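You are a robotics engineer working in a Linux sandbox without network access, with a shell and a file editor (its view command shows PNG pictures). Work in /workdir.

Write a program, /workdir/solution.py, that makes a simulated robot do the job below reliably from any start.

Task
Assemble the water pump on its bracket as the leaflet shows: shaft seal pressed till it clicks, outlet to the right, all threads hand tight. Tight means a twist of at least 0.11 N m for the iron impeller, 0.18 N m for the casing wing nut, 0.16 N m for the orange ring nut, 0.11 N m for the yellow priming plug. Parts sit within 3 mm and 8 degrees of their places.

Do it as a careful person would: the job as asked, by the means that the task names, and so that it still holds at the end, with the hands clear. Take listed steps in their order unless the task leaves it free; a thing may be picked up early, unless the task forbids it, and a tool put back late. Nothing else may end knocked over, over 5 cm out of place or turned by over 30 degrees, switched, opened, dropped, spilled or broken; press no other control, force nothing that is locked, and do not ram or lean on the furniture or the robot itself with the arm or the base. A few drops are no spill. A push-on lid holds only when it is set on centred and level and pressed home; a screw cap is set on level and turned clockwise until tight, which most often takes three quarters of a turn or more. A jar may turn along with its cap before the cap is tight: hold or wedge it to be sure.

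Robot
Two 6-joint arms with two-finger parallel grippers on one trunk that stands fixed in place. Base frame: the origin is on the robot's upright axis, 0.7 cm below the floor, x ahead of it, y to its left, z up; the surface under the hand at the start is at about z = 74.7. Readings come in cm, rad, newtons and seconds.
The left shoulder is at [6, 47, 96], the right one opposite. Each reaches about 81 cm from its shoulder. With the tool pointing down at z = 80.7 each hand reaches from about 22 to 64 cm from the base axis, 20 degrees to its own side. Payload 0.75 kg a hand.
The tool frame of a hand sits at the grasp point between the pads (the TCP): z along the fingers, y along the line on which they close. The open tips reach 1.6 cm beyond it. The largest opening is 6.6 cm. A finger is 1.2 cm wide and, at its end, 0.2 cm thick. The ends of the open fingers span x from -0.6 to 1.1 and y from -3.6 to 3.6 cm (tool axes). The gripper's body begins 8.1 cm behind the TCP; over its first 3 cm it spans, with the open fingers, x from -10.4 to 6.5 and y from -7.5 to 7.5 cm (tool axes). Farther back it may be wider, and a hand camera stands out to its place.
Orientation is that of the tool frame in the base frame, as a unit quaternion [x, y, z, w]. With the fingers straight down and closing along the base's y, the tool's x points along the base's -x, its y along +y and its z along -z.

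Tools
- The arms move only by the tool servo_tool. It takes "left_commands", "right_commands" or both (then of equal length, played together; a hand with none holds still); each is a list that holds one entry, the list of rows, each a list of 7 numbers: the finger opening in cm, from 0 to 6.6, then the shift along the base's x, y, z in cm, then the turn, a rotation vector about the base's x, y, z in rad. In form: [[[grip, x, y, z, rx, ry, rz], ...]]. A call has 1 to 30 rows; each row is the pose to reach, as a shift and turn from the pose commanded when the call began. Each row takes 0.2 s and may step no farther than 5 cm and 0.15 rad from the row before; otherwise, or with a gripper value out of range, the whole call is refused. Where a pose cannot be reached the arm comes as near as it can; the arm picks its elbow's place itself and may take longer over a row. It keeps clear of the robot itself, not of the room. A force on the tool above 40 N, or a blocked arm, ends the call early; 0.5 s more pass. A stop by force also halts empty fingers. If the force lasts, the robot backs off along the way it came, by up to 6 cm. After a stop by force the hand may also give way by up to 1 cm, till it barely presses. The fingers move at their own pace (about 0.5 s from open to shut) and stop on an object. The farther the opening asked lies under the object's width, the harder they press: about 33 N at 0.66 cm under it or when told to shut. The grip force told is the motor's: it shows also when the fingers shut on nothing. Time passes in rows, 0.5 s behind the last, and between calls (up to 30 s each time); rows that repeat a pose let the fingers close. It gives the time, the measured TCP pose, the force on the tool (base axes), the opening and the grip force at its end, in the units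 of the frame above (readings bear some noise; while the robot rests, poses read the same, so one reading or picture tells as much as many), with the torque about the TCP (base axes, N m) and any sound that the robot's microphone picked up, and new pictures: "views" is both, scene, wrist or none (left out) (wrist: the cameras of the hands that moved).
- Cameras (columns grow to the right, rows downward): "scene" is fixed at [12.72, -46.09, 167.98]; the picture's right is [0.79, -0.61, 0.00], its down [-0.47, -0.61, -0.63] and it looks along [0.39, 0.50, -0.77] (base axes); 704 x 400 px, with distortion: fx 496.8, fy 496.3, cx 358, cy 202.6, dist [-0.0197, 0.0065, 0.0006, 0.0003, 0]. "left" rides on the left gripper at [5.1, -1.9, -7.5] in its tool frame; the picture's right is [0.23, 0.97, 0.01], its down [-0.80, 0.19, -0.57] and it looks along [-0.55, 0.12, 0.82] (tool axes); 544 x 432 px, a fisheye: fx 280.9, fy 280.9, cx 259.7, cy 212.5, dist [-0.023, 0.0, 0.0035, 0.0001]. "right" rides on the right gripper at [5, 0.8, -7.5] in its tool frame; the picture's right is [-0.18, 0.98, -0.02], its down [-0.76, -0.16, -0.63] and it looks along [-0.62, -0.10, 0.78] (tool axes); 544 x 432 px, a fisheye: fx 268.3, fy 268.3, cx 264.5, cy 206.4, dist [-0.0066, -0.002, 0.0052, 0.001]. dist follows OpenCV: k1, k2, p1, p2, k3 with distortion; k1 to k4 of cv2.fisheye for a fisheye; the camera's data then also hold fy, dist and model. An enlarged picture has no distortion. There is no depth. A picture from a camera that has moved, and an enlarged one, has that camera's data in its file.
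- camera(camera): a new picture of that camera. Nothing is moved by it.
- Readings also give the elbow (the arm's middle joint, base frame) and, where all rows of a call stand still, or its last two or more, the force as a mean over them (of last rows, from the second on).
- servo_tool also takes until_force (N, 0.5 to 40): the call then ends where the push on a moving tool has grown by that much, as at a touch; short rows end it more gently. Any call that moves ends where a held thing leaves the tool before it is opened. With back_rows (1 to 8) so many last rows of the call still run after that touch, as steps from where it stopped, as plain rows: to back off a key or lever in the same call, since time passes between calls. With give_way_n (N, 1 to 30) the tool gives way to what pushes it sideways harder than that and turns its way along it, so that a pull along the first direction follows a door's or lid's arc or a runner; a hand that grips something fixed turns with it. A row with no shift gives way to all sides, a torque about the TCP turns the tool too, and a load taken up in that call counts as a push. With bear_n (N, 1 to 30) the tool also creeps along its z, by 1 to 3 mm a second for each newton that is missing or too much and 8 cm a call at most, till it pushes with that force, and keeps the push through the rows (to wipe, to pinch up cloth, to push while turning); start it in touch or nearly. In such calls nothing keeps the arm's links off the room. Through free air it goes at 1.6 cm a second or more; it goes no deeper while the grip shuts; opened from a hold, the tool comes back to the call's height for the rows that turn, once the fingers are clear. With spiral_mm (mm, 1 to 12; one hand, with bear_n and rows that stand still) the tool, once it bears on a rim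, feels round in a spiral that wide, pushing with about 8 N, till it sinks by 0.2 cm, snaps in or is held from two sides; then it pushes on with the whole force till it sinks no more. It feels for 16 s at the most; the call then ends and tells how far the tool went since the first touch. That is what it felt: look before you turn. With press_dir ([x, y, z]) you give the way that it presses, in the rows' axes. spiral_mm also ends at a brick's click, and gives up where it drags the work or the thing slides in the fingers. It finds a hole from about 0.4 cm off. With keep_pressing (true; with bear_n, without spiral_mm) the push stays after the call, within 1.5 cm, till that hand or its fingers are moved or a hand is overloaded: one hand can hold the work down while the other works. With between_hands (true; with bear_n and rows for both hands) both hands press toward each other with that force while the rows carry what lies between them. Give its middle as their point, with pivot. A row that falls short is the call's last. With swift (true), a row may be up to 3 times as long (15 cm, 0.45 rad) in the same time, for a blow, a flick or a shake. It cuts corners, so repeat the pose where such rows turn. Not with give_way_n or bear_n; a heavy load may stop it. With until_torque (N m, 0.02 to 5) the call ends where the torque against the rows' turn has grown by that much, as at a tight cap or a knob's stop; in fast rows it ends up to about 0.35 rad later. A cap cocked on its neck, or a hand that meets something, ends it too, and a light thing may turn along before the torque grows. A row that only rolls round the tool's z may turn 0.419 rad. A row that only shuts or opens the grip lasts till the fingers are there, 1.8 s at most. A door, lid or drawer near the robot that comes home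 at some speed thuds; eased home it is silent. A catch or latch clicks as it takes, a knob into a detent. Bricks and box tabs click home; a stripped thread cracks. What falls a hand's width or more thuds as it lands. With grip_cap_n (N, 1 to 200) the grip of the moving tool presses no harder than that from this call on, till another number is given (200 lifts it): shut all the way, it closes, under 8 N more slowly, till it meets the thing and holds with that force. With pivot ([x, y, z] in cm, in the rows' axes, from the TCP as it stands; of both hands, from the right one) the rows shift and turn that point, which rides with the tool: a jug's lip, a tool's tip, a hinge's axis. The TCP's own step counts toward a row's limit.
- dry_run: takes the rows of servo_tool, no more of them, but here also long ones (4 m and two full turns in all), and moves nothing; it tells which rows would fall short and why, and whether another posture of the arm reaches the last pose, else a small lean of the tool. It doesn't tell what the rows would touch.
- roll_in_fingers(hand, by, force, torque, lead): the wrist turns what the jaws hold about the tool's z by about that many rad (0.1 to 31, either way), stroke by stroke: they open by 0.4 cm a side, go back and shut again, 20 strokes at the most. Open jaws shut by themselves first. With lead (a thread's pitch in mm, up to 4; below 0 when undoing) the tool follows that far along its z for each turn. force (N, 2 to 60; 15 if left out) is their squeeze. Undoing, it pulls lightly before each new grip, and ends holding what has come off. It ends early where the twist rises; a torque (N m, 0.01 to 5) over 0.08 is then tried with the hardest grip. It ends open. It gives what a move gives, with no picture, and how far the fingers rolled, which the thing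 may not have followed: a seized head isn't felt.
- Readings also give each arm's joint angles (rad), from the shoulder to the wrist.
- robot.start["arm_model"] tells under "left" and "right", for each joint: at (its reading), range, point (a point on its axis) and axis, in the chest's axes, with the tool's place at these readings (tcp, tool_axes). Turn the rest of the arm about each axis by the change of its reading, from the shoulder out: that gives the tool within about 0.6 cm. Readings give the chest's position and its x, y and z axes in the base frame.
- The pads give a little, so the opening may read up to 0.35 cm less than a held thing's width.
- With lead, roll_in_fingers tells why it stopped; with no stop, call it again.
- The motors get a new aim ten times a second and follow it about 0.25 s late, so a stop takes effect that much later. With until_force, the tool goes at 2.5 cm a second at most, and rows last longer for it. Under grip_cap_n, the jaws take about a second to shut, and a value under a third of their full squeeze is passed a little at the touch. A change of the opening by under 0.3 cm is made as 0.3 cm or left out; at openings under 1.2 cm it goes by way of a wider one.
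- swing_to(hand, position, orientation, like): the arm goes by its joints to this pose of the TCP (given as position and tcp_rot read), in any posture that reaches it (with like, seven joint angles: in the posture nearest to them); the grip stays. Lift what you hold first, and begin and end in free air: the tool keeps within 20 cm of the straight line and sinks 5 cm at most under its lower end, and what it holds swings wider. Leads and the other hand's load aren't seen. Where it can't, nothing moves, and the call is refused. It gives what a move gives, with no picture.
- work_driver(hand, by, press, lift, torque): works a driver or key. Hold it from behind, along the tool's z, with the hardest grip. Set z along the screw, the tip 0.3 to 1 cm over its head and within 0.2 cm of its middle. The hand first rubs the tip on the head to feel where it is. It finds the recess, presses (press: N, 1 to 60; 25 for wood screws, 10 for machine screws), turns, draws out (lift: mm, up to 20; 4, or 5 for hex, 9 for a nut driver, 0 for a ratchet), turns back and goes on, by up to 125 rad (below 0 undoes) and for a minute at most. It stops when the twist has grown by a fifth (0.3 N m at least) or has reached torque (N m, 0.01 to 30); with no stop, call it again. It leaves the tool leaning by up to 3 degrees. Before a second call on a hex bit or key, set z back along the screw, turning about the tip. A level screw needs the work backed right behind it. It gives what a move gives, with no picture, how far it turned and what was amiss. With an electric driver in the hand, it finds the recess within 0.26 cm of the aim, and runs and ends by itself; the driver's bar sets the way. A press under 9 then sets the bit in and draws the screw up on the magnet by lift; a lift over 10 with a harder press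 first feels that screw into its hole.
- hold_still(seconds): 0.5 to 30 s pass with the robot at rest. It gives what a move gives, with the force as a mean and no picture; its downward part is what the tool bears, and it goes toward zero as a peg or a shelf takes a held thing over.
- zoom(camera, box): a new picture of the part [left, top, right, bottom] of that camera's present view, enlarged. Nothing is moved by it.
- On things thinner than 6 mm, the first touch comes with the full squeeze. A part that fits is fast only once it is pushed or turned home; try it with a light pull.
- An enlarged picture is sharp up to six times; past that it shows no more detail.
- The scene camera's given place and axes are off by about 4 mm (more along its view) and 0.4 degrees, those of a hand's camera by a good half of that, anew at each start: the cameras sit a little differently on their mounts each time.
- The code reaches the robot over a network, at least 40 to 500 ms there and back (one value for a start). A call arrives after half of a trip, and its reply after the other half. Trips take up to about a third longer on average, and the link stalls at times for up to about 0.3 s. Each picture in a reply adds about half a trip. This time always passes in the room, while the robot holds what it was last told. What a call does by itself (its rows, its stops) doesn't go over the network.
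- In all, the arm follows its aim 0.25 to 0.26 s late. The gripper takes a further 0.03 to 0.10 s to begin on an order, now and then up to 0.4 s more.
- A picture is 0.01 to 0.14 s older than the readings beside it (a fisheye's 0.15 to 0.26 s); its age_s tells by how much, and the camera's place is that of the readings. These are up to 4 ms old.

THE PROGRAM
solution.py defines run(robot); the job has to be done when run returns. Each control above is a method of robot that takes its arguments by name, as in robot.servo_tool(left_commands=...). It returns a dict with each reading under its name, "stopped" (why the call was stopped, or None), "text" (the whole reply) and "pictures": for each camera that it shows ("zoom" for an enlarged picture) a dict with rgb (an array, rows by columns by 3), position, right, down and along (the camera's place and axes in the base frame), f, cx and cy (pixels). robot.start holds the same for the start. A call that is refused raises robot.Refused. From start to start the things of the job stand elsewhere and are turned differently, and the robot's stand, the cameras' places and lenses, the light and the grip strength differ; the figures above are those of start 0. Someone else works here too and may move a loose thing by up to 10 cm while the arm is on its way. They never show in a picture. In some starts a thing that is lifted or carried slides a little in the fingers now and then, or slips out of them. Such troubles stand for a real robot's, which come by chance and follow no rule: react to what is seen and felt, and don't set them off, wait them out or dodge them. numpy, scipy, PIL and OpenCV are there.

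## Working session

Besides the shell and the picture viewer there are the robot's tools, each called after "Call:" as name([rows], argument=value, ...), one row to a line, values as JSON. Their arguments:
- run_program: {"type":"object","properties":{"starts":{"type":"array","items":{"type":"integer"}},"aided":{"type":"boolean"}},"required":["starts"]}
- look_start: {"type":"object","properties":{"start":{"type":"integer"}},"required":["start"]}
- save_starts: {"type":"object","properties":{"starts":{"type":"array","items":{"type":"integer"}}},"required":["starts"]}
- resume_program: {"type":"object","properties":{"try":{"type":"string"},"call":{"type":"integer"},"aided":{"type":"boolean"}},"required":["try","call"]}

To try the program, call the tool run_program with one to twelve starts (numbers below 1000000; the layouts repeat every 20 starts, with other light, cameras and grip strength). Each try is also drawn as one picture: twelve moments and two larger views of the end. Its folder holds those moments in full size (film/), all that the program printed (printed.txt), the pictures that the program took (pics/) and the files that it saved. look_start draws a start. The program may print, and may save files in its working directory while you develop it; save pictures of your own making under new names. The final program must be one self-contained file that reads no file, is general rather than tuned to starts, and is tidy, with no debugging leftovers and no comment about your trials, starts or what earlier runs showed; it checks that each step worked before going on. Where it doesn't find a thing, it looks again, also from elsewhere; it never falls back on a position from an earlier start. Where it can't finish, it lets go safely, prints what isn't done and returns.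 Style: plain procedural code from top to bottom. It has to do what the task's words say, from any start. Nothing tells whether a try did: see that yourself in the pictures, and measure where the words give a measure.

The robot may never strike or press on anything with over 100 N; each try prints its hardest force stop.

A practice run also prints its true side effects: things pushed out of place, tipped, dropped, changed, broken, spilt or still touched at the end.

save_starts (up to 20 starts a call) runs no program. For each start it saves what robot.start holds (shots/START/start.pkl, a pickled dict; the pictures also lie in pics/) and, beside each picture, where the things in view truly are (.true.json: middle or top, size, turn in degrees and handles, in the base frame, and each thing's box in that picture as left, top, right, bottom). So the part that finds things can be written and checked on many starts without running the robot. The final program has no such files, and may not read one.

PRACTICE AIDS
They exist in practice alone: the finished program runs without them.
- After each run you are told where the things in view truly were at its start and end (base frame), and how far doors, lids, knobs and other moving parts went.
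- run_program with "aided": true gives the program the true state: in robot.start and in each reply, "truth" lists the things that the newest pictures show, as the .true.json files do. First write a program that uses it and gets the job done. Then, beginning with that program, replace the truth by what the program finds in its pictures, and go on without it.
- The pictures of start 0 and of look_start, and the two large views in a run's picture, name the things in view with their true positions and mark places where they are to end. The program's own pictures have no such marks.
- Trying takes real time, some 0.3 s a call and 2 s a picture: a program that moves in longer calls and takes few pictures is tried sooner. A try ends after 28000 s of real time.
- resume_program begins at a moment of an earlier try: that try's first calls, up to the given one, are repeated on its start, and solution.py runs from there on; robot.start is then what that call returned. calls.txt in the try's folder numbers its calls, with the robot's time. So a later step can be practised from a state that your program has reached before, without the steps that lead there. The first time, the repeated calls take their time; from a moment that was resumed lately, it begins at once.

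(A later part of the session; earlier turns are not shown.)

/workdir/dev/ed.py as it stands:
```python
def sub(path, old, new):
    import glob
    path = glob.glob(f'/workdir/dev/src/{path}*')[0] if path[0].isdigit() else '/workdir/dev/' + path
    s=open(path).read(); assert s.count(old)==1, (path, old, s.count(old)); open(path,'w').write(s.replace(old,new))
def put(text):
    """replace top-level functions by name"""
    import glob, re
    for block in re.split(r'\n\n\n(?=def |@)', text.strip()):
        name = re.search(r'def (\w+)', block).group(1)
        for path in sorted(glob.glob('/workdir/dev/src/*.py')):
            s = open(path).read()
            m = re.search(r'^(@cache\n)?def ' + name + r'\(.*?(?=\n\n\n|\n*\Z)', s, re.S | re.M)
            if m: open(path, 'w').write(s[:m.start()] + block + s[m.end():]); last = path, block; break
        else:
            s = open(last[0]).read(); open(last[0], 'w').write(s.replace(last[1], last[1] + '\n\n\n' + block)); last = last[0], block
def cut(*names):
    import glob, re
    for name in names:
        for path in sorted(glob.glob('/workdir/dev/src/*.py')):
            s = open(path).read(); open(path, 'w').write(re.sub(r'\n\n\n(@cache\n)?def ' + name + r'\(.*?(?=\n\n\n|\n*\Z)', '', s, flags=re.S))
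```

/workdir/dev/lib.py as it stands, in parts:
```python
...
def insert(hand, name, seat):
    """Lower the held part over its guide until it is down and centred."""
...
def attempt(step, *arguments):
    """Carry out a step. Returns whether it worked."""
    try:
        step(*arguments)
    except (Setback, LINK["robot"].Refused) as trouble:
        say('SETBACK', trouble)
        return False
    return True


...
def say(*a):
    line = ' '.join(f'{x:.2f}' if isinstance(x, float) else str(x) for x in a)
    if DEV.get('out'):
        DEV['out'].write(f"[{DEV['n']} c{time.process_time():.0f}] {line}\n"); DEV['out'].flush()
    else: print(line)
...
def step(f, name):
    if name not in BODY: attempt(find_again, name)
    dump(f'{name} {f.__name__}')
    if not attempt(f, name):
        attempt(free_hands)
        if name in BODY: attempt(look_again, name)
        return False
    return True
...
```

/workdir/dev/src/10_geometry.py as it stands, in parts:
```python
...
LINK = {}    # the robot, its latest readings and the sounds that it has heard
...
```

```bash
cd /workdir/dev && cat src/20_motion.py
```

```text
# ---------------------------------------------------------------- motion

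def joints_now(hand):
    return inverse(hand, read_pose(hand))


def joints_for(hand, pose):
    return inverse(hand, as_read(hand, pose))


def lag_of(joints):
    """How far friction keeps each moving joint behind its aim."""
    return np.array([0.0015, 0.75 * abs(sag_of(joints)[1]), 0.003, 0, 0, 0])


def sag_of(joints):
    """How far the arm's weight draws each joint past its aim."""
    upper, lower = np.sin(joints[1] + ELBOW_CRANK), np.sin(joints[1] + joints[2])
    return np.array([0, 0.0165 * upper + 0.0095 * lower + 0.0008, 0.004 * lower, 0, 0, 0])


def play(hand, aims, grip=None, **options):
    """Command a run of aims, one a row, and a finger opening. Returns why the arm stopped short, if it did."""
    arm, aims = ARM[hand], np.reshape(aims, (-1, 4, 4))
    arm["grip"] = arm["grip"] if grip is None else float(np.clip(grip, 0, FULL_OPEN))
    for first in range(0, len(aims), 30):
        twists = twist_between(arm["aim"], aims[first:first + 30])
        rows = np.c_[np.full(len(twists), arm["grip"]), twists[:, 3:], twists[:, :3]].round(6).tolist()
        reply = command("servo_tool", **{hand + "_commands": [rows]}, **options)
        if reply["stopped"] or tail(reply): say('!!', tail(reply))
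        if reply["stopped"] or "out of reach" in reply["text"]:
            arm.update(aim=read_pose(hand), slack=lag_of(joints_now(hand)))
            return reply["stopped"] or "out of reach"
        arm["aim"] = nudged(arm["aim"], twists[-1])
    return ""


def paced(poses, pace):
    """Thin a dense run of poses out to rows of at most that many cm, easing in and out."""
    steps = twist_between(poses[:-1], poses[1:])
    cost = np.maximum(norm(steps[:, :3], axis=1) / min(0.13, 0.12 * pace), norm(steps[:, 3:], axis=1) / max(pace, 1.0))
    along = np.r_[0, np.cumsum(cost)]
    ease = min(0.4, along[-1] / 3)
    marks = np.linspace(ease, along[-1] - ease, int(np.ceil(along[-1] - 2 * ease)) + 1)
    return poses[np.r_[np.searchsorted(along, marks) if along[-1] > 0.5 else [], len(poses) - 1].astype(int)]


def follow(hand, stations, grip=None, pace=4.0, trust=0.8, **options):
    """Move the joints through the stations in spite of friction and sag; shift the believed aim by a share of what was missed."""
    arm, aims = ARM[hand], []
    stations = np.vstack([inverse(hand, arm["aim"]) - arm["slack"] + sag_of(joints_now(hand)), stations])
    path = np.vstack([np.linspace(a, b, 2 + int(abs(b - a).max() / 0.003)) for a, b in zip(stations, stations[1:])])
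    for joints, step in zip(path, np.diff(path, axis=0, prepend=path[:1])):
        arm["slack"] = np.clip(arm["slack"] + 10 * step, -lag_of(joints), lag_of(joints))
        aims.append(joints + arm["slack"] - sag_of(joints))
    stopped = play(hand, paced(forward(hand, aims), pace), grip, **options)
    if not stopped:
        arm["aim"] = nudged(arm["aim"], trust * twist_between(forward(hand, path[-1]), read_pose(hand)))
    return stopped


def reckon_aim(hand):
    """Bring the believed aim nearer to the one that would hold the arm where it now is."""
    arm, joints = ARM[hand], joints_now(hand)
    arm["aim"] = nudged(arm["aim"], 0.6 * twist_between(arm["aim"], forward(hand, joints + arm["slack"] - sag_of(joints))))


def swing(hand, goal, grip=None, pace=4.0):
    """Go to a true pose by the joints."""
    return follow(hand, joints_for(hand, goal), grip, pace)


def trim(hand, goal, grip=None):
    """One short step that brings the finger tips to their place in the goal, sparing joints that would have to turn back."""
    arm, joints, tip = ARM[hand], joints_now(hand), frame(shift=TIP)
    weight = np.repeat([50.0, 300.0], 3)
    slopes = twist_between(forward(hand, joints) @ tip, forward(hand, joints + 1e-4 * np.eye(6)) @ tip) * weight / 1e-4
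    miss = twist_between(tool_pose(hand) @ tip, goal @ tip) * weight
    effort = np.array([60.0, 40, 40, 20, 20, 10])
    for _ in range(2):
        step = np.linalg.solve(slopes @ slopes.T + np.diag(effort ** 2), slopes @ miss)
        effort[step * arm["slack"] < 0] *= np.array([3, 20, 2, 1, 1, 1])[step * arm["slack"] < 0]
    step *= min(1, 0.03 / (abs(step).max() + 1e-9))
    slack = np.clip(arm["slack"] + np.array([1, 10, 1, 0, 0, 0]) * step * (abs(step) > 0.0005), -lag_of(joints), lag_of(joints))
    aim = inverse(hand, arm["aim"]) + step + slack - arm["slack"]
    arm["slack"] = slack
    return play(hand, forward(hand, aim), grip)


def tip_miss(hand, goal):
    return carry_points(goal, TIP) - carry_points(tool_pose(hand), TIP)


def bearing(hand):
    """Whether the motors tell more of an upward push on the tool than friction alone would."""
    return LINK["readings"][hand + "_contact_force"][2] > 7.5


def settle(hand, goal, tolerance=0.05, tries=6):
    for _ in range(tries):
        if norm(tip_miss(hand, goal) * [1, 1, 0.4]) < tolerance:
            break
        trim(hand, goal)


def sink(hand, goal, step=0.15, steer=1.0, patience=0.1):
    """Go down to the goal in short steps, slower while off centre, or until the tool bears on something. Returns the height left."""
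    refused = 0.0
    for _ in range(70):
        miss = tip_miss(hand, goal)
        if miss[2] > -0.04 or refused > (patience if bearing(hand) else 2.0):
            break
        down = min(-miss[2], np.clip(1.7 * step - 1.2 * steer * norm(miss[:2]), step / 4, step))
        if trim(hand, shifted(goal, miss * [steer - 1, steer - 1, -1] - down * UP)):
            break
        refused = max(0.0, refused + 0.8 * down - (tip_miss(hand, goal)[2] - miss[2]))
    return -tip_miss(hand, goal)[2]


# ---------------------------------------------------------------- keeping clear

def strain(hand, tools):
    """How awkward the tool pose(s) are for the arm; infinite where it cannot get there."""
    _, shoulder, elbow, twist, pitch, roll = np.moveaxis(inverse(hand, tools) - ARM[hand]["offsets"], -1, 0)
    values = np.stack([norm(wrist_offset(hand, tools), axis=-1), shoulder, elbow, abs(twist), pitch, pitch, abs(roll)], -1)
    easy, utmost = np.array([[55.5, 1.0, 2.5, 1.4, 0.65, 1.7, 2.2], [59.55, 1.21, 2.9, 2.6, 0.1, 2.1, 2.85]])
    shares = np.maximum((values - easy) / (utmost - easy), 0)
    return np.where(shares.max(-1) < 1, shares ** 2 @ [2.3, 3, 2, 2, 3.8, 2, 2] + 0.03 * abs(roll), np.inf)


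@cache
def feelers(kind):
    """Points on a finger or on the gripper's body, densest at the finger's end."""
    points = np.vstack([piece_edges(SHAPES[kind][0], UP)[0], solid(kind)["skin"]])
    spacing = 0.3 * 2.0 ** np.digitize(-points[:, 2:], [1.2, 4.7]) if kind == "finger" else np.full((len(points), 1), 1.8)
    return points[np.unique(np.c_[np.round(points / spacing), spacing], axis=0, return_index=True)[1]]


def gripper_points(gaps):
    fingers = [finger for gap in np.ravel(gaps) for finger in gripper_solids(np.eye(4), gap)[:2]]
    return np.vstack([*(carry_points(pose, feelers(kind)) for kind, pose in fingers), feelers("gripper")])


def room_at(points, without=None, most=3.0):
    """Distance of each point from the nearest thing or the robot's own platform, the bench aside."""
    room = np.minimum(ROOM["obstacles"].query(points, distance_upper_bound=most)[0],
                      np.max(points[..., ::2] - PLATFORM, axis=-1).clip(max=most))
    for kind, pose in standing(without):
        near = norm(points - middle_of(kind, pose), axis=-1) < 0.6 * norm(solid(kind)["high"] - solid(kind)["low"]) + most
        if near.any():
            room[near] = np.minimum(room[near], distance_to(kind, pose, points[near]))
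    return room


def crowding(tools, gaps, without=None, margin=0.3, load=None):
    """For each tool pose, 0 where the gripper has all the room it wants at the opening(s) and 1 where it touches something."""
    if len(tools) > 200:
        return np.concatenate([crowding(some, gaps, without, margin, load) for some in np.array_split(tools, 8)])
    own = gripper_points(gaps)
    if load:
        own = np.vstack([own, skin_of(load["kind"], load["held"])[::3]])
    points = carry_points(tools, own)
    studs = carry_points(inv(tools) @ BODY["bracket"]["pose"], STUD_ENDS * ROOM["size"])
    rooms = [(own, np.minimum(room_at(points, without), points[..., 2] - ROOM["bench"] + 0.3)),
             *((studs, distance_to(*piece, studs) - 0.25) for piece in gripper_solids(np.eye(4), np.max(gaps)))]
    return np.max([np.max(1 - room / np.minimum(margin + 0.12 * norm(spots - TIP, axis=-1), 2.5), axis=-1, initial=0.0)
                   for spots, room in rooms], axis=0)


def price_of(crowded):
    return 2 * crowded ** 2 + 60 * max(crowded - 0.8, 0)


def cheapest(costs, surcharge, patience=150):
    """Index and total of the cheapest choice, reckoning the surcharge only for those that may still win."""
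    best = None, np.inf
    for flat in np.argsort(costs, axis=None)[:patience]:
        index = np.unravel_index(flat, costs.shape)
        if costs[index] >= best[1] - 0.1:
            break
        best = min(best, (index, costs[index] + surcharge(*index)), key=itemgetter(1))
    return best


def raised(hand, tool, height):
    """The tool pose lifted by that much, and drawn in as far as the arm needs."""
    wrist = wrist_offset(hand, tool) + height * UP
    return shifted(tool, height * UP - unit(wrist * [1, 1, 0]) * max(0, norm(wrist) - 59.6))


def rise(hand, height, grip=None, pace=1.0):
    return follow(hand, [joints_for(hand, raised(hand, tool_pose(hand), share * height)) for share in (0.3, 0.6, 1)], grip, pace)


def travel(hand, goal, grip=None):
    """Go up, over and down to the goal, as low as the things on the way allow."""
    park(OTHER[hand])
    if folded(hand):
        park(hand)
    start, load, best = tool_pose(hand), load_of(hand), (np.inf, None)
    hanging = -UP * DROOP * bool(load and load["kind"] == "gasket")
    for height in (0, 5, 9, 13, 17, 22, 28):
        lifts = [max(ROOM["bench"] + height - pose[2, 3], least) for pose, least in ((start, 0), (goal, 1))]
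        stations = joints_for(hand, np.array([start, raised(hand, start, lifts[0] / 2), raised(hand, start, lifts[0]),
                                              raised(hand, goal, lifts[1]), raised(hand, goal, lifts[1] / 2), goal]))
        way = shifted(paced(forward(hand, np.linspace(stations[2], stations[3], 200) + ARM[hand]["offsets"]), 2.0), hanging)
        best = min(best, (crowding(way, max(gap_of(hand), grip or 0), margin=2.5, load=load).max(), stations), key=itemgetter(0))
        if best[0] < 0.2 or norm(twist_between(start, goal) * [10, 10, 6, 1, 1, 0]) < 1.5:
            break
    stopped = follow(hand, best[1][1:], grip, 2.5 if load else 3.5)
    if "left the tool" in stopped and not shut_on_nothing(hand):    # a soft part that is held lightly can seem lost
        travel(hand, goal, grip)
    elif stopped:
        raise Setback(f"the {hand} arm has not got to its goal: {stopped}")


def folded(hand):
    """Whether the elbow or the wrist has bent over to the wrong side."""
    angles = LINK["readings"][hand + "_joint angles"]
    return angles[3] < ELBOW_CRANK + 0.05 or angles[5] < 0


def park(hand):
    """Take the hand up and out of the way, and right the arm if it has folded over."""
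    goal, start = leaning(ARM[hand]["shoulder"] + [24, 0, 6], 0.0, 0.1), LINK["robot"].start
    if norm(tool_pose(hand)[:3, 3] - goal[:3, 3]) > 8:
        lifted = raised(hand, tool_pose(hand), max(0, goal[2, 3] - 6 - tool_pose(hand)[2, 3]))
        follow(hand, joints_for(hand, np.array([lifted, goal])))
    if folded(hand):
        command("swing_to", hand=hand, position=goal[:3, 3].tolist(), orientation=list(start[hand + "_tcp_rot"]),
                like=[0, *start[hand + "_joint angles"][1:6], 0])
        ARM[hand].update(aim=read_pose(hand), slack=np.zeros(6))


def viewpoint(point, distance, hands=HANDS, wish=None):
    """A hand and its pose for a free look at the point, from about the direction that is wished for."""
    direction, lean = combinations(np.arange(0, 2 * np.pi, np.pi / 12), np.arange(-0.45, 0.8, 0.15))
    ray = unit(np.array([-0.3, 0, 1]))
    tools = np.array([leaning(point, direction, lean) @ frame(shift=-ARM[hand]["mount"][:3, 3] - distance * ray) for hand in hands])
    sides = -tools[0, :, :3, :3] @ ray
    costs = np.array([strain(hand, own) + 0.01 * norm(tool_pose(hand)[:3, 3] - point) for hand, own in zip(hands, tools)])
    costs += 4 * abs(sides[:, 2] - 0.85) if wish is None else 6 * norm(sides - unit(wish), axis=1)
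    screens = [(kind, pose) for kind, pose in standing() if norm(middle_of(kind, pose)[:2] - point[:2]) > 2]

    def surcharge(side, number):
        line = point + np.outer(np.arange(2, distance, 0.7), sides[number])
        hidden = np.sum(ROOM["obstacles"].query(line)[0] < 1.2) + 4 * (not in_sight(point[None], line[-1], screens)[0])
        return min(hidden, 4) + price_of(crowding(tools[side, number], FULL_OPEN, margin=2.5))

    index, cost = cheapest(costs, surcharge)
    if cost > 20:
        raise Setback("no hand can look there")
    return hands[index[0]], tools[index]


def look_at(point, radius, hands=HANDS, wish=None):
    """Take a hand's camera to where it sees that far round the point. Returns the hand."""
    hand, tool = viewpoint(point, 15 + radius, hands, wish)
    travel(hand, tool, FULL_OPEN)
    command("hold_still", seconds=0.5)
    return hand
```

```bash
cd /workdir/dev && cat src/40_plan.py src/38_search.py
```

```text
# ---------------------------------------------------------------- choosing grips

ALL_ROUND = np.arange(24) * np.pi / 12


def pinch(height, width, depth, floor, directions=range(0, 180, 15), price=0.0, aside=0.0, tipped=0.0, along=0.0):
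    """A way to hold a part: at that height and width, that deep between the fingers, which stay above the floor."""
    directions = np.radians(np.r_[directions, np.add(directions, 180)])
    return dict(height=height, width=width, depth=depth, floor=floor, directions=directions, price=price, aside=aside, tipped=tipped,
                along=along)


PINCHES = {
    "seal": [pinch(0.83, 2.45, 0.4, 0.28)],
    "shim": [pinch(0.1, 2.23, 0.1, -0.01)],
    "impeller": [pinch(2.05, 1.92, 0.45, 1.48)],
    "gasket": [pinch(0.15, 0.6, 0.15, -0.01, aside=side) for side in (4.9, -4.9)],
    "diffuser": [pinch(4.2, 3.04, 0.6, 3.4)],
    "neck ring": [*[pinch(0.32, 0.64, 0.22, 0.06, aside=side) for side in (1.92, -1.92)], pinch(0.32, 4.4, 0.22, 0.06, price=25.0)],
    "casing": [pinch(5.7, 4.0, 0.8, 4.5)],
    "wing nut": [pinch(0.6, 1.2, 0.3, 0.15, [-20, -10, 0, 10, 20]),
                 *[pinch(0.6, 1.25, 0.3, 0.25, [-20, 20], 1.5, tipped=angle) for angle in (0.17, -0.17)],
                 pinch(1.05, 2.85, 0.55, 0.2, [90], 0.5), pinch(1.05, 2.8, 0.55, 0.2, [80, 100, 110], 1.0),
                 *[pinch(1.05, 2.85, 0.55, 0.3, [80, 100], 2.0, tipped=angle) for angle in (0.14, -0.14)]],
    "washer": [pinch(0.125, 2.2, 0.125, -0.01)],
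    "plug": [pinch(2.25, 0.5, 0.5, 1.6, [0]), pinch(2.5, 0.5, 0.3, 1.6, [0], 1.0), pinch(2.25, 0.75, 0.5, 1.6, [-10, 10], 1.5),
             pinch(2.2, 2.18, 0.5, 1.6, [90], 1.0), pinch(2.2, 2.18, 0.5, 1.6, [80, 100], 1.5),
             pinch(1.28, 2.25, 0.4, -1, price=2.0),
             *[pinch(1.43, 2.85 + abs(angle), 0.3 - abs(angle), -1, [0, 90], 3.0 + 5 * abs(angle), tipped=side * QUARTER + angle)
               for side in (1, -1) for angle in (0, 0.33, -0.33)]],
    "valve": [pinch(1.7, 1.58, 0.45, 1.15)],
    "hose tail": [pinch(3.2, 2.4, 0.8, 0.6)],
    "ring nut": [pinch(1.1, 5.16, 0.6, 0.3)],
}
# more holds on a wing nut: by one wing, for one that lies on its side, and aslant the wings, which is steady only on the stud
CARRYING_PINCHES = [pinch(1.2, 0.25, 0.35, 0.75, [0], along=1.15), pinch(1.2, 0.25, 0.35, 0.75, [0], 1.5, along=-1.15),
                    pinch(1.0, 2.8, 0.35, 0.2, [77, 103], 2.0), pinch(0.98, 2.85, 0.2, 0.2, [82, 90, 98], 2.5),
                    *[pinch(0.74, 1.5, 0.4, -1, [0], 4.0, tipped=side * 1.42) for side in (1, -1)]]
TURNING_PINCHES = [pinch(1.05, width, 0.55, 0.2, [direction], 2.0 + 5 * abs(angle), tipped=angle)
                   for direction, width in ((120, 2.6), (130, 2.25), (140, 1.7)) for angle in (0, 0.17, -0.17)]


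@cache
def grips_of(kind, turning=False):
    """Tool poses in the part's own frame, the widths that they hold, and how poor they are."""
    size, found = ROOM["size"], []
    for way in PINCHES[kind] + (TURNING_PINCHES if turning else CARRYING_PINCHES) * (kind == "wing nut"):
        direction, lean = combinations(way["directions"], np.r_[-3.1:-1.25:0.2, -1.2:1.25:0.1, 1.3:3.2:0.2])
        sine = abs(np.sin(lean))
        too_low = np.maximum(way["depth"] * np.maximum(np.cos(lean), 0) + 0.5 * sine - way["height"] + way["floor"], 0)
        to_corner = np.minimum(too_low / (sine + 1e-6), 1.3 * sine)
        spot = TIP + np.c_[to_corner * np.sign(lean), np.full(len(lean), way["aside"] * size), too_low - to_corner * sine - way["depth"]]
        tools = (spin(2, direction) @ frame(shift=np.array([way["along"], 0, way["height"]]) * size) @ spin(0, way["tipped"])
                 @ spin(1, np.pi - lean) @ frame(shift=-spot))
        points = gripper_points(way["width"] * size + 0.2)
        fits = distance_to(kind, np.eye(4), carry_points(tools, points[points[:, 2] > -4][::2])).min(1) > -0.02
        found.append((tools[fits], np.full(fits.sum(), way["width"] * size), way["price"] + 6 * (to_corner * sine)[fits]))
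    return [np.concatenate(column) for column in zip(*found)]


def grip_costs(hand, kind, pose, lift=1.5):
    """For each grip on the part at that pose, how awkward it is there and that much higher, the things around it aside."""
    tools, widths = pose @ grips_of(kind)[0], grips_of(kind)[1]
    lowest = skin_of(kind, pose)[:, 2].min()
    tips = carry_points(tools, [TIP])[:, 0, 2] - (abs(tools[:, 2, 0]) + (widths + 0.5) * abs(tools[:, 2, 1])) / 2
    corners = np.vstack([piece["corners"].reshape(-1, 3) for piece in SHAPES["gripper"]])
    fine = ((tools[:, 2, 2] < -0.3) & (abs(tools[:, 2, 1]) < 0.45) & (tips > lowest - 0.17)
            & (carry_points(tools, corners)[..., 2].min(1) > np.clip(lowest, ROOM["bench"], ROOM["bench"] + 1) + 0.5))
    costs = np.full(len(tools), np.inf)
    costs[fine] = (np.maximum(strain(hand, tools[fine]), strain(hand, shifted(tools[fine], lift * UP)))
                   + 1.5 * np.arccos(-tools[fine, 2, 2].clip(-1)) ** 2 + 12 * tools[fine, 2, 1] ** 2)
    if kind == "casing":
        over = overreach(hand, tools)
        costs += np.where(over < 3, 0.5 * over ** 2, 1.5 * over if lift < 2 else np.inf)
    return costs


def overreach(hand, tools):
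    """By how much the arm is stretched farther than is good for lifting the heavy casing."""
    reach = norm(tools[..., :2, 3] - ARM[hand]["shoulder"][:2], axis=-1)
    return np.maximum(0.435 * reach + 0.565 * norm(wrist_offset(hand, tools), axis=-1) - 58.7, 0)


def free_spots(name):
    """The best empty places on the bench that both hands reach."""
    spots = np.column_stack(combinations(np.arange(29, 43, 1.5), np.arange(-15, 15.1, 1.5), [ROOM["bench"] + 1]))
    stretch = np.max([norm(spots[:, :2] - ARM[hand]["shoulder"][:2], axis=1) for hand in HANDS], axis=0)
    merit = np.minimum(room_at(spots, name, 14) - radius_of(kind_of(name)), 7) - 0.2 * norm(spots[:, :2] - [34, 0], axis=1)
    return spots[np.argsort(3 * np.maximum(stretch - 65, 0) * (name == "casing") - merit)[:40]] - UP


def resting_poses(name):
    """Poses in which the part can be set down on an empty place, to be taken anew; from a small tilt it rights itself."""
    kind, pose = BODY[name]["kind"], BODY[name]["pose"]
    tilt = tilt_of(pose)
    tilts = [0, *[0.55, -0.55] * bool(tilt > 0.8)] * (kind != "plug") + [1.7, -1.7] * bool(tilt > (2.3 if kind == "plug" else 1.9))
    lies = [frame(shift=-middle_of(kind, pose)) @ pose] * bool(tilt > 0.8) + list(spin(0, tilts))
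    turns = np.concatenate([frame(np.outer(ALL_ROUND[::2], UP), -UP * skin_of(kind, lie)[:, 2].min()) @ lie
                            for lie in lies or [np.eye(4)]])
    poses = frame(shift=free_spots(name)) @ turns[:, None]
    room = np.array([room_at(skin_of(kind, places)[:, ::3], name, 0.8).min(1) for places in poses])
    return poses[np.arange(len(poses)), room.argmax(1)][room.max(1) > room.max() - 0.3]


def staleness(name, tools):
    """For each tool pose, how like it is to those with which the part has been tried before."""
    return sum(np.maximum(1 - norm((tools - tried) * [0.9, 0.9, 0.9, 0.2], axis=(1, 2)), 0)
               for other, tried in PAST["grips"] if other == name)


def plan_carry(name, seats, askew=0.0):
    """The part's next move, to a seat or to a stop on the bench: its cost, the hand, the grip and its width, and the goal."""
    kind, lying = BODY[name]["kind"], BODY[name]["pose"]
    pose = turned(lying, middle_of(kind, lying), askew)
    tools, widths, prices = grips_of(kind)
    goals = np.concatenate([seats, resting_poses(name)])
    clear_at = SEATS[kind].entry + 0.4 if kind == "neck ring" else 0.7 * SEATS[kind].down
    ends = np.concatenate([shifted(seats, clear_at * UP), goals[len(seats):]])
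    taking = np.array([grip_costs(hand, kind, pose) for hand in HANDS]) + prices + 3 * staleness(name, pose @ tools)
    giving = np.array([[grip_costs(hand, kind, goal, SEATS[kind].entry + 0.7) for hand in HANDS] for goal in goals])
    if kind == "wing nut":    # held other than by one wing, it tips over in the fingers when it meets the stud
        giving[:len(seats)] += 4.5 * (widths > 0.4)
    elif kind in TIGHT:
        giving[:len(seats)] += sum(np.minimum(np.roll(giving[:len(seats)], back, 0), 4) for back in (1, 2, 3, 4)) / 4
    known = {}

    def cramped(place, grip):
        tool = place @ tools[grip]
        key = (np.round(tool, 2) + 0.0).tobytes(), widths[grip]
        if key not in known:
            known[key] = price_of(crowding(shifted(tool, np.outer([0, 1.2, 2.5], UP)), widths[grip] + [0, 0.8], name).max())
            if known[key] < 20:
                screens = standing(name) + gripper_solids(shifted(tool, UP / 2), widths[grip])[:2]
                seen = in_sight(skin_of(kind, place)[::9] + UP / 2, carry_points(tool, [5, 0, -7.5]) + UP / 2, screens)
                known[key] += 6 * (1 - seen.mean()) ** 2
        return known[key]

    onward = np.zeros(len(goals))
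    for stop in range(len(seats), len(goals)):
        cost = cheapest(giving[:len(seats)] + giving[stop] + prices,
                        lambda seat, _, grip: cramped(ends[seat], grip) + cramped(goals[stop], grip), 12)[1]
        onward[stop] = bool(len(seats)) * (3 + min(cost, 30)) + 0.3 * tilt_of(goals[stop]) ** 3
    index, cost = cheapest(giving + taking + onward[:, None, None],
                           lambda goal, _, grip: cramped(pose, grip) + (cramped(pose, grip) < 20 and cramped(ends[goal], grip)), 3000)
    if len(seats): say('plan', name, askew, index and (HANDS[index[1]], bool(index[0] < len(seats)), np.degrees(np.pi - tilt_of(np.array([pose, goals[index[0]]]) @ tools[index[2]])).round(), widths[index[2]].round(1)), cost, 'checks', len(known))
    goal, side, grip = index or (0, 0, 0)
    return cost + 15 * abs(askew), HANDS[side], inv(lying) @ pose @ tools[grip], widths[grip] + 2 * abs(askew), goals[goal]


def choose_move(name, seats):
    """Plan the part's next move; one that lies awkwardly may be gripped askew, so that the fingers turn it into line."""
    move = plan_carry(name, seats)
    if move[0] > 12 and (tilt_of(BODY[name]["pose"]) > 0.3 or kind_of(name) in WINGED):
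        move = min([move, *(plan_carry(name, seats, askew) for askew in (0.25, -0.25, 0.55, -0.55))], key=itemgetter(0))
    return move


def measure_bracket(place, overviews):
    """Set the bracket's pose and the kit's size, and bring both arms and both cameras' colours to agree on it."""
    guesses = frame(np.outer(np.arange(-1, 1.01, 0.08), UP), place * [1, 1, 0] + (ROOM["bench"] + 3.25) * UP)
    pose, support = locate("bracket", guesses, views_of(place, 10, overviews), [0.4, 0.4, 0.4])
    if support < 0.4:
        raise Setback("the bracket is not in sight")
    BODY["bracket"] = dict(kind="bracket", pose=pose, hand=None, mounted=True)
    views = {hand: [] for hand in HANDS}
    for hand in HANDS:
        for angle in heading(hand, place) + np.array([-1.1, 0, 1.1]):
            look_at(pose[:3, 3] + 1.5 * UP, 8, [hand], np.array([-np.cos(angle), -np.sin(angle), 1.3]))
            views[hand].append(close_up(hand, pose[:3, 3] + 1.5 * UP, 8))
            overviews.append(snapshot(hand))
    for _ in range(3):
        moves, _, growths = zip(*(fit([("bracket", pose)], views[hand], [0.01, 0.01, 0.03, 0.3, 0.3, 0.3], blurs=(6, 3, 1.5, 1),
                                      growth=0.03) for hand in HANDS))
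        seen = np.array(moves) @ pose
        pose = nudged(pose, twist_between(pose, seen).mean(0))
        ROOM["size"] *= 1 + np.mean(growths)
    BODY["bracket"]["pose"] = frame(UP * yaw_of(pose), pose[:3, 3])
    for hand, own in zip(HANDS, seen):
        ARM[hand]["cast"] = colour_of("bracket", own, views[hand])
        ARM[hand]["base"] = shifted(ARM[hand]["base"], (pose - own)[:3, 3])
        say(hand, 'reg', twist_between(own, BODY["bracket"]["pose"]) * [57, 57, 57, 10, 10, 10], np.array(growths) * 100)
    for view in overviews:
        view.pop("flat", None)


def radius_of(kind):
    return norm(solid(kind)["high"] - solid(kind)["low"]) / 2.4


def usual_tilts(kind):
    return LOOKS[kind][2][:2] if kind == "plug" else [0]


def inspect(name, pose, looks=1):
    """Look closely, from up to that many sides, at what may be the part; if it is, note its pose."""
    kind, wish, tilts = kind_of(name), None, usual_tilts(kind_of(name))
    middle, radius = middle_of(kind, pose), radius_of(kind) + 1.2
    for _ in range(looks):
        guesses = [pose, *ways_to_lie(kind, tilts, middle)[:120 * (kind != "casing")]]
        view = close_up(look_at(middle, radius, wish=wish), middle, radius)
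        found, likeness = recognise(kind, guesses, [view], [0.7, 0.7, 0.25], standing(name))
        say('inspect', name, found[:3, 3] - UP * ROOM['bench'], 'tilt', np.degrees(tilt_of(found)), likeness); show('inspect', view, [(kind, found)], standing(name))
        if likeness > -0.06:
            BODY[name] = dict(kind=kind, pose=found, hand=None, mounted=False)
            return True
        wish, tilts = carry_points(spin(2, 2.1), view["pose"][:3, 3] - middle), sorted({*tilts, *LOOKS[kind][2]})
    return False


def kind_of(name):
    return name.rstrip(" 123")


def places_on_pump(name, views):
    """Where on the pump the part may have come to rest: on its own guide, or where the views show its colour."""
    kind = kind_of(name)
    places = list(middle_of(kind, seats_of(name)[0]) + np.outer(np.arange(0.3, SEATS[kind].entry + 0.8, 1.1), UP))
    points = np.vstack([skin_of(*piece) for piece in assembly()]) + (0.2 + solid(kind)["high"][2] / 3) * UP
    points = points[np.min([distance_to(*piece, points) for piece in assembly()], 0) > 0.15]
    matches, sightings = np.zeros(len(points)), np.ones(len(points))
    for view in views_of(places[0], 12, views, 10):
        seen = in_picture(view, points) & in_sight(points, view["pose"][:3, 3], [*assembly(), *hands_in(view)])
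        columns, rows = project(view, points[seen]).round().astype(int).T
        matches[seen] += np.exp(-0.5 * colour_misfit(kind, tone(view, view["rgb"][rows, columns])))
        sightings += seen
    for _ in range(3):
        places.append(points[np.argmax(matches / sightings)])
        matches[norm(points - places[-1], axis=1) < radius_of(kind) + 1] = 0
    return places


def search(name, views, places, thorough):
    """Go through the places where the views may show the part until a close look bears one out."""
    kind, doubtful = kind_of(name), []
    tilts = sorted({*usual_tilts(kind), *LOOKS[kind][2] * thorough})

    def bears_out(pose, looks):
        if not inspect(name, pose, looks):
            PAST["mistakes"].append((kind, middle_of(kind, pose)))
        return name in BODY

    for place in places:
        if not (cuttings := views_of(place, radius_of(kind) + 1.5, views)):
            continue
        pose, likeness = recognise(kind, ways_to_lie(kind, tilts, place), cuttings, [1.2, 1.2, 0.7], assembly())
        middle = middle_of(kind, pose)
        likeness -= 0.05 * sum(other == kind and norm(spot - middle) < 1.5 for other, spot in PAST["mistakes"])
        if likeness > -0.06 and not taken(name, middle, thorough):
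            if likeness < 0.06:
                doubtful.append((-likeness, pose))
            elif bears_out(pose, 2):
                return True
    return any(bears_out(pose, 1 + thorough) for _, pose in sorted(doubtful, key=itemgetter(0))[:3])


def taken(name, place, thorough):
    """Whether a known thing rules out that the part has its middle at that place."""
    seat = middle_of(kind_of(name), seats_of(name)[0])
    if thorough and norm(place[:2] - seat[:2]) < 1.5 and place[2] > seat[2] - 0.4:
        return False
    return any(distance_to(other, pose, place) < 0.05 if other in ("bracket", "gasket") or thorough and radius_of(other) > 3
               else norm((place - middle_of(other, pose)) * [1, 1, 0.5]) < solid(other)["high"][0] for other, pose in standing())


def places_on_bench(name, layer_at, thorough):
    """The likeliest places for the part at which no known thing stands."""
    kind, places = kind_of(name), []
    orders = [False, True] if kind in WINGED else [True, False][:1 + thorough]
    for place in np.stack([likely_places(kind, layer_at, upright, 80) for upright in orders], 1).reshape(-1, 3):
        if all(norm(place - other) > 0.8 for other in places) and not taken(name, place, thorough):
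            places.append(place)
    return places


def search_bench(names, views, around=None):
    """Look for the parts, all over or around a point: first as they mostly lie, then lying any way. Returns whether all are found."""
    layer_at = layers_of(views)
    for thorough, count in ((False, 70), (True, 20)):
        for name in [name for name in names if name not in BODY]:
            places = places_on_bench(name, layer_at, thorough)
            if around is not None:
                places = [place for place in places if norm(place - around) < 15][:count // 3]
            search(name, views, places[:count], thorough)
    return all(name in BODY for name in names)


def layers_of(views):
    return lru_cache(10)(lambda quarters: layer_of(views, quarters / 4))


def take_stock():
    """Calibrate both arms on pictures of the bench, then find the bracket, the parts and the obstacles."""
    park("right")
    views = survey("left") + survey("right")
    calibrate(views)
    ROOM["obstacles"] = KDTree(ROOM["spots"])
    measure_bracket(likely_places("bracket", layers_of(views), True, 1)[0], views)
    ROOM["edges"] = raised_edges(views)
    map_obstacles()
    search_bench(sorted(ORDER, key=lambda name: list(LOOKS).index(kind_of(name))), views)
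    map_obstacles()
```

```bash
cd /workdir/dev && cat > /tmp/e.py <<'E'
import sys; sys.path.insert(0,'/workdir/dev')
from ed import *
sub('60', '''    """Carry out a step. Returns whether it worked."""
    try:
        step(*arguments)
    except (Setback, LINK["robot"].Refused) as trouble:
        say('SETBACK', trouble)
''', '''    """Carry out a step; tell if it goes wrong. Returns whether it worked."""
    try:
        step(*arguments)
    except Exception as trouble:
        say('SETBACK', trouble, '' if isinstance(trouble, Setback) else 'Error ' + traceback.format_exc())
''')
E
python3 /tmp/e.py; ./b e10; cat src/10_geometry.py | sed -n 1,140p
```

```text
"""Assemble the water pump on its bracket with two arms and their hand cameras.

Lengths are in cm, angles in rad, and a pose is a 4 x 4 matrix in the base frame.
"""
from collections import namedtuple
from functools import cache, lru_cache, reduce
from operator import itemgetter

import cv2
import numpy as np
from numpy.linalg import inv, norm
from scipy import ndimage, sparse
from scipy.sparse.csgraph import connected_components
from scipy.spatial import ConvexHull, KDTree
from scipy.spatial.transform import Rotation

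cv2.setNumThreads(1)

HANDS = ("left", "right")
OTHER = {"left": "right", "right": "left"}
UP = np.array([0.0, 0.0, 1.0])

LINK = {}    # the robot, its latest readings and the sounds that it has heard
ARM = {}     # per hand: calibration, commanded pose and grip
ROOM = {"size": 1.0}    # size of the kit, bench height, obstacles
PAST = {"grips": [], "mistakes": [], "places": {}}    # grips tried, things mistaken for parts, where lost parts last were
BODY = {}    # per thing: its kind, its pose, the hand that holds it and whether it is mounted


class Setback(Exception):
    """A step has not worked out."""


# ---------------------------------------------------------------- geometry

def frame(turn=(0, 0, 0), shift=(0, 0, 0)):
    """Pose(s) from rotation vector(s) and shift(s)."""
    turn, shift = np.broadcast_arrays(np.asarray(turn, float), np.asarray(shift, float))
    pose = np.zeros(turn.shape[:-1] + (4, 4))
    matrix = Rotation.from_rotvec(turn.reshape(-1, 3).copy()).as_matrix()
    pose[..., :3, :3] = matrix.reshape(turn.shape + (3,))
    pose[..., :3, 3] = shift
    pose[..., 3, 3] = 1
    return pose


def spin(axis, angle):
    """Pose(s) turned about the x (0), y (1) or z (2) axis."""
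    angle = np.asarray(angle, float)
    i, j = (axis + 1) % 3, (axis + 2) % 3
    pose = np.zeros(angle.shape + (4, 4)) + np.eye(4)
    pose[..., i, i] = pose[..., j, j] = np.cos(angle)
    pose[..., j, i] = np.sin(angle)
    pose[..., i, j] = -np.sin(angle)
    return pose


def shifted(pose, shift):
    return frame(shift=shift) @ pose


def turned(pose, point, angle):
    """The pose turned about the upright line through the point."""
    return frame(np.multiply.outer(angle, UP), point) @ frame(shift=-point) @ pose


def nudged(pose, twist):
    """The pose turned about its own origin by twist[:3] and shifted by twist[3:]."""
    twist = np.asarray(twist, float)
    result = frame(twist[..., :3]) @ pose
    result[..., :3, 3] = pose[..., :3, 3] + twist[..., 3:]
    return result


def twist_between(start, end):
    """The twist that nudges start into end."""
    turn = end[..., :3, :3] @ np.swapaxes(start[..., :3, :3], -1, -2)
    return np.concatenate([Rotation.from_matrix(turn).as_rotvec(), end[..., :3, 3] - start[..., :3, 3]], -1)


def carry_points(pose, points):
    return np.asarray(points, float) @ np.swapaxes(pose[..., :3, :3], -1, -2) + (
        pose[:3, 3] if pose.ndim == 2 else pose[..., None, :3, 3])


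def unit(vectors):
    return vectors / (norm(vectors, axis=-1, keepdims=True) + 1e-12)


def wrapped(angle, period=2 * np.pi):
    return (angle + period / 2) % period - period / 2


def yaw_of(pose):
    return np.arctan2(pose[..., 1, 0], pose[..., 0, 0])


def tilt_of(pose):
    return np.arccos(np.clip(pose[..., 2, 2], -1, 1))


def combinations(*values):
    """Every combination of the values, as one flat array for each."""
    return [grid.ravel() for grid in np.meshgrid(*values, indexing="ij")]


# ---------------------------------------------------------------- arms

UPPER_ARM, FOREARM, TOOL_LENGTH, ELBOW_CRANK = 30.585, 30.0, 19.98, 0.196
FULL_OPEN = 6.6
PLATFORM = np.array([19.5, 85.0])    # x of the front and z of the top of what the arms stand on


def forward(hand, joints):
    """Tool pose(s) for six joint angles, counted alike for both arms."""
    waist, shoulder, elbow, twist, pitch, roll = np.moveaxis(np.asarray(joints, float), -1, 0)
    return (frame(shift=ARM[hand]["shoulder"]) @ spin(2, waist) @ spin(1, shoulder + ELBOW_CRANK)
            @ frame(shift=UP * UPPER_ARM) @ spin(1, elbow - ELBOW_CRANK) @ frame(shift=UP * FOREARM)
            @ spin(2, twist) @ spin(1, pitch) @ spin(2, roll) @ frame(shift=UP * TOOL_LENGTH))


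def wrist_offset(hand, tool):
    return tool[..., :3, 3] - TOOL_LENGTH * tool[..., :3, 2] - ARM[hand]["shoulder"]


def inverse(hand, tool):
    """Joint angles for tool pose(s); where a pose is too far the arm is stretched, but never straight."""
    wrist = wrist_offset(hand, tool)
    cosine = (np.sum(wrist ** 2, -1) - UPPER_ARM ** 2 - FOREARM ** 2) / (2 * UPPER_ARM * FOREARM)
    bend = np.arccos(np.clip(cosine, -1, 0.962))
    waist = np.arctan2(wrist[..., 1], wrist[..., 0])
    lift = (np.arctan2(norm(wrist[..., :2], axis=-1), wrist[..., 2])
            - np.arctan2(FOREARM * np.sin(bend), UPPER_ARM + FOREARM * np.cos(bend)))
    rest = spin(1, -lift - bend) @ spin(2, -waist) @ tool
    return np.stack([waist, lift - ELBOW_CRANK, bend + ELBOW_CRANK,
                     np.arctan2(rest[..., 1, 2], rest[..., 0, 2]), tilt_of(rest),
                     np.arctan2(rest[..., 2, 1], -rest[..., 2, 0])], -1)


def heading(hand, point):
```

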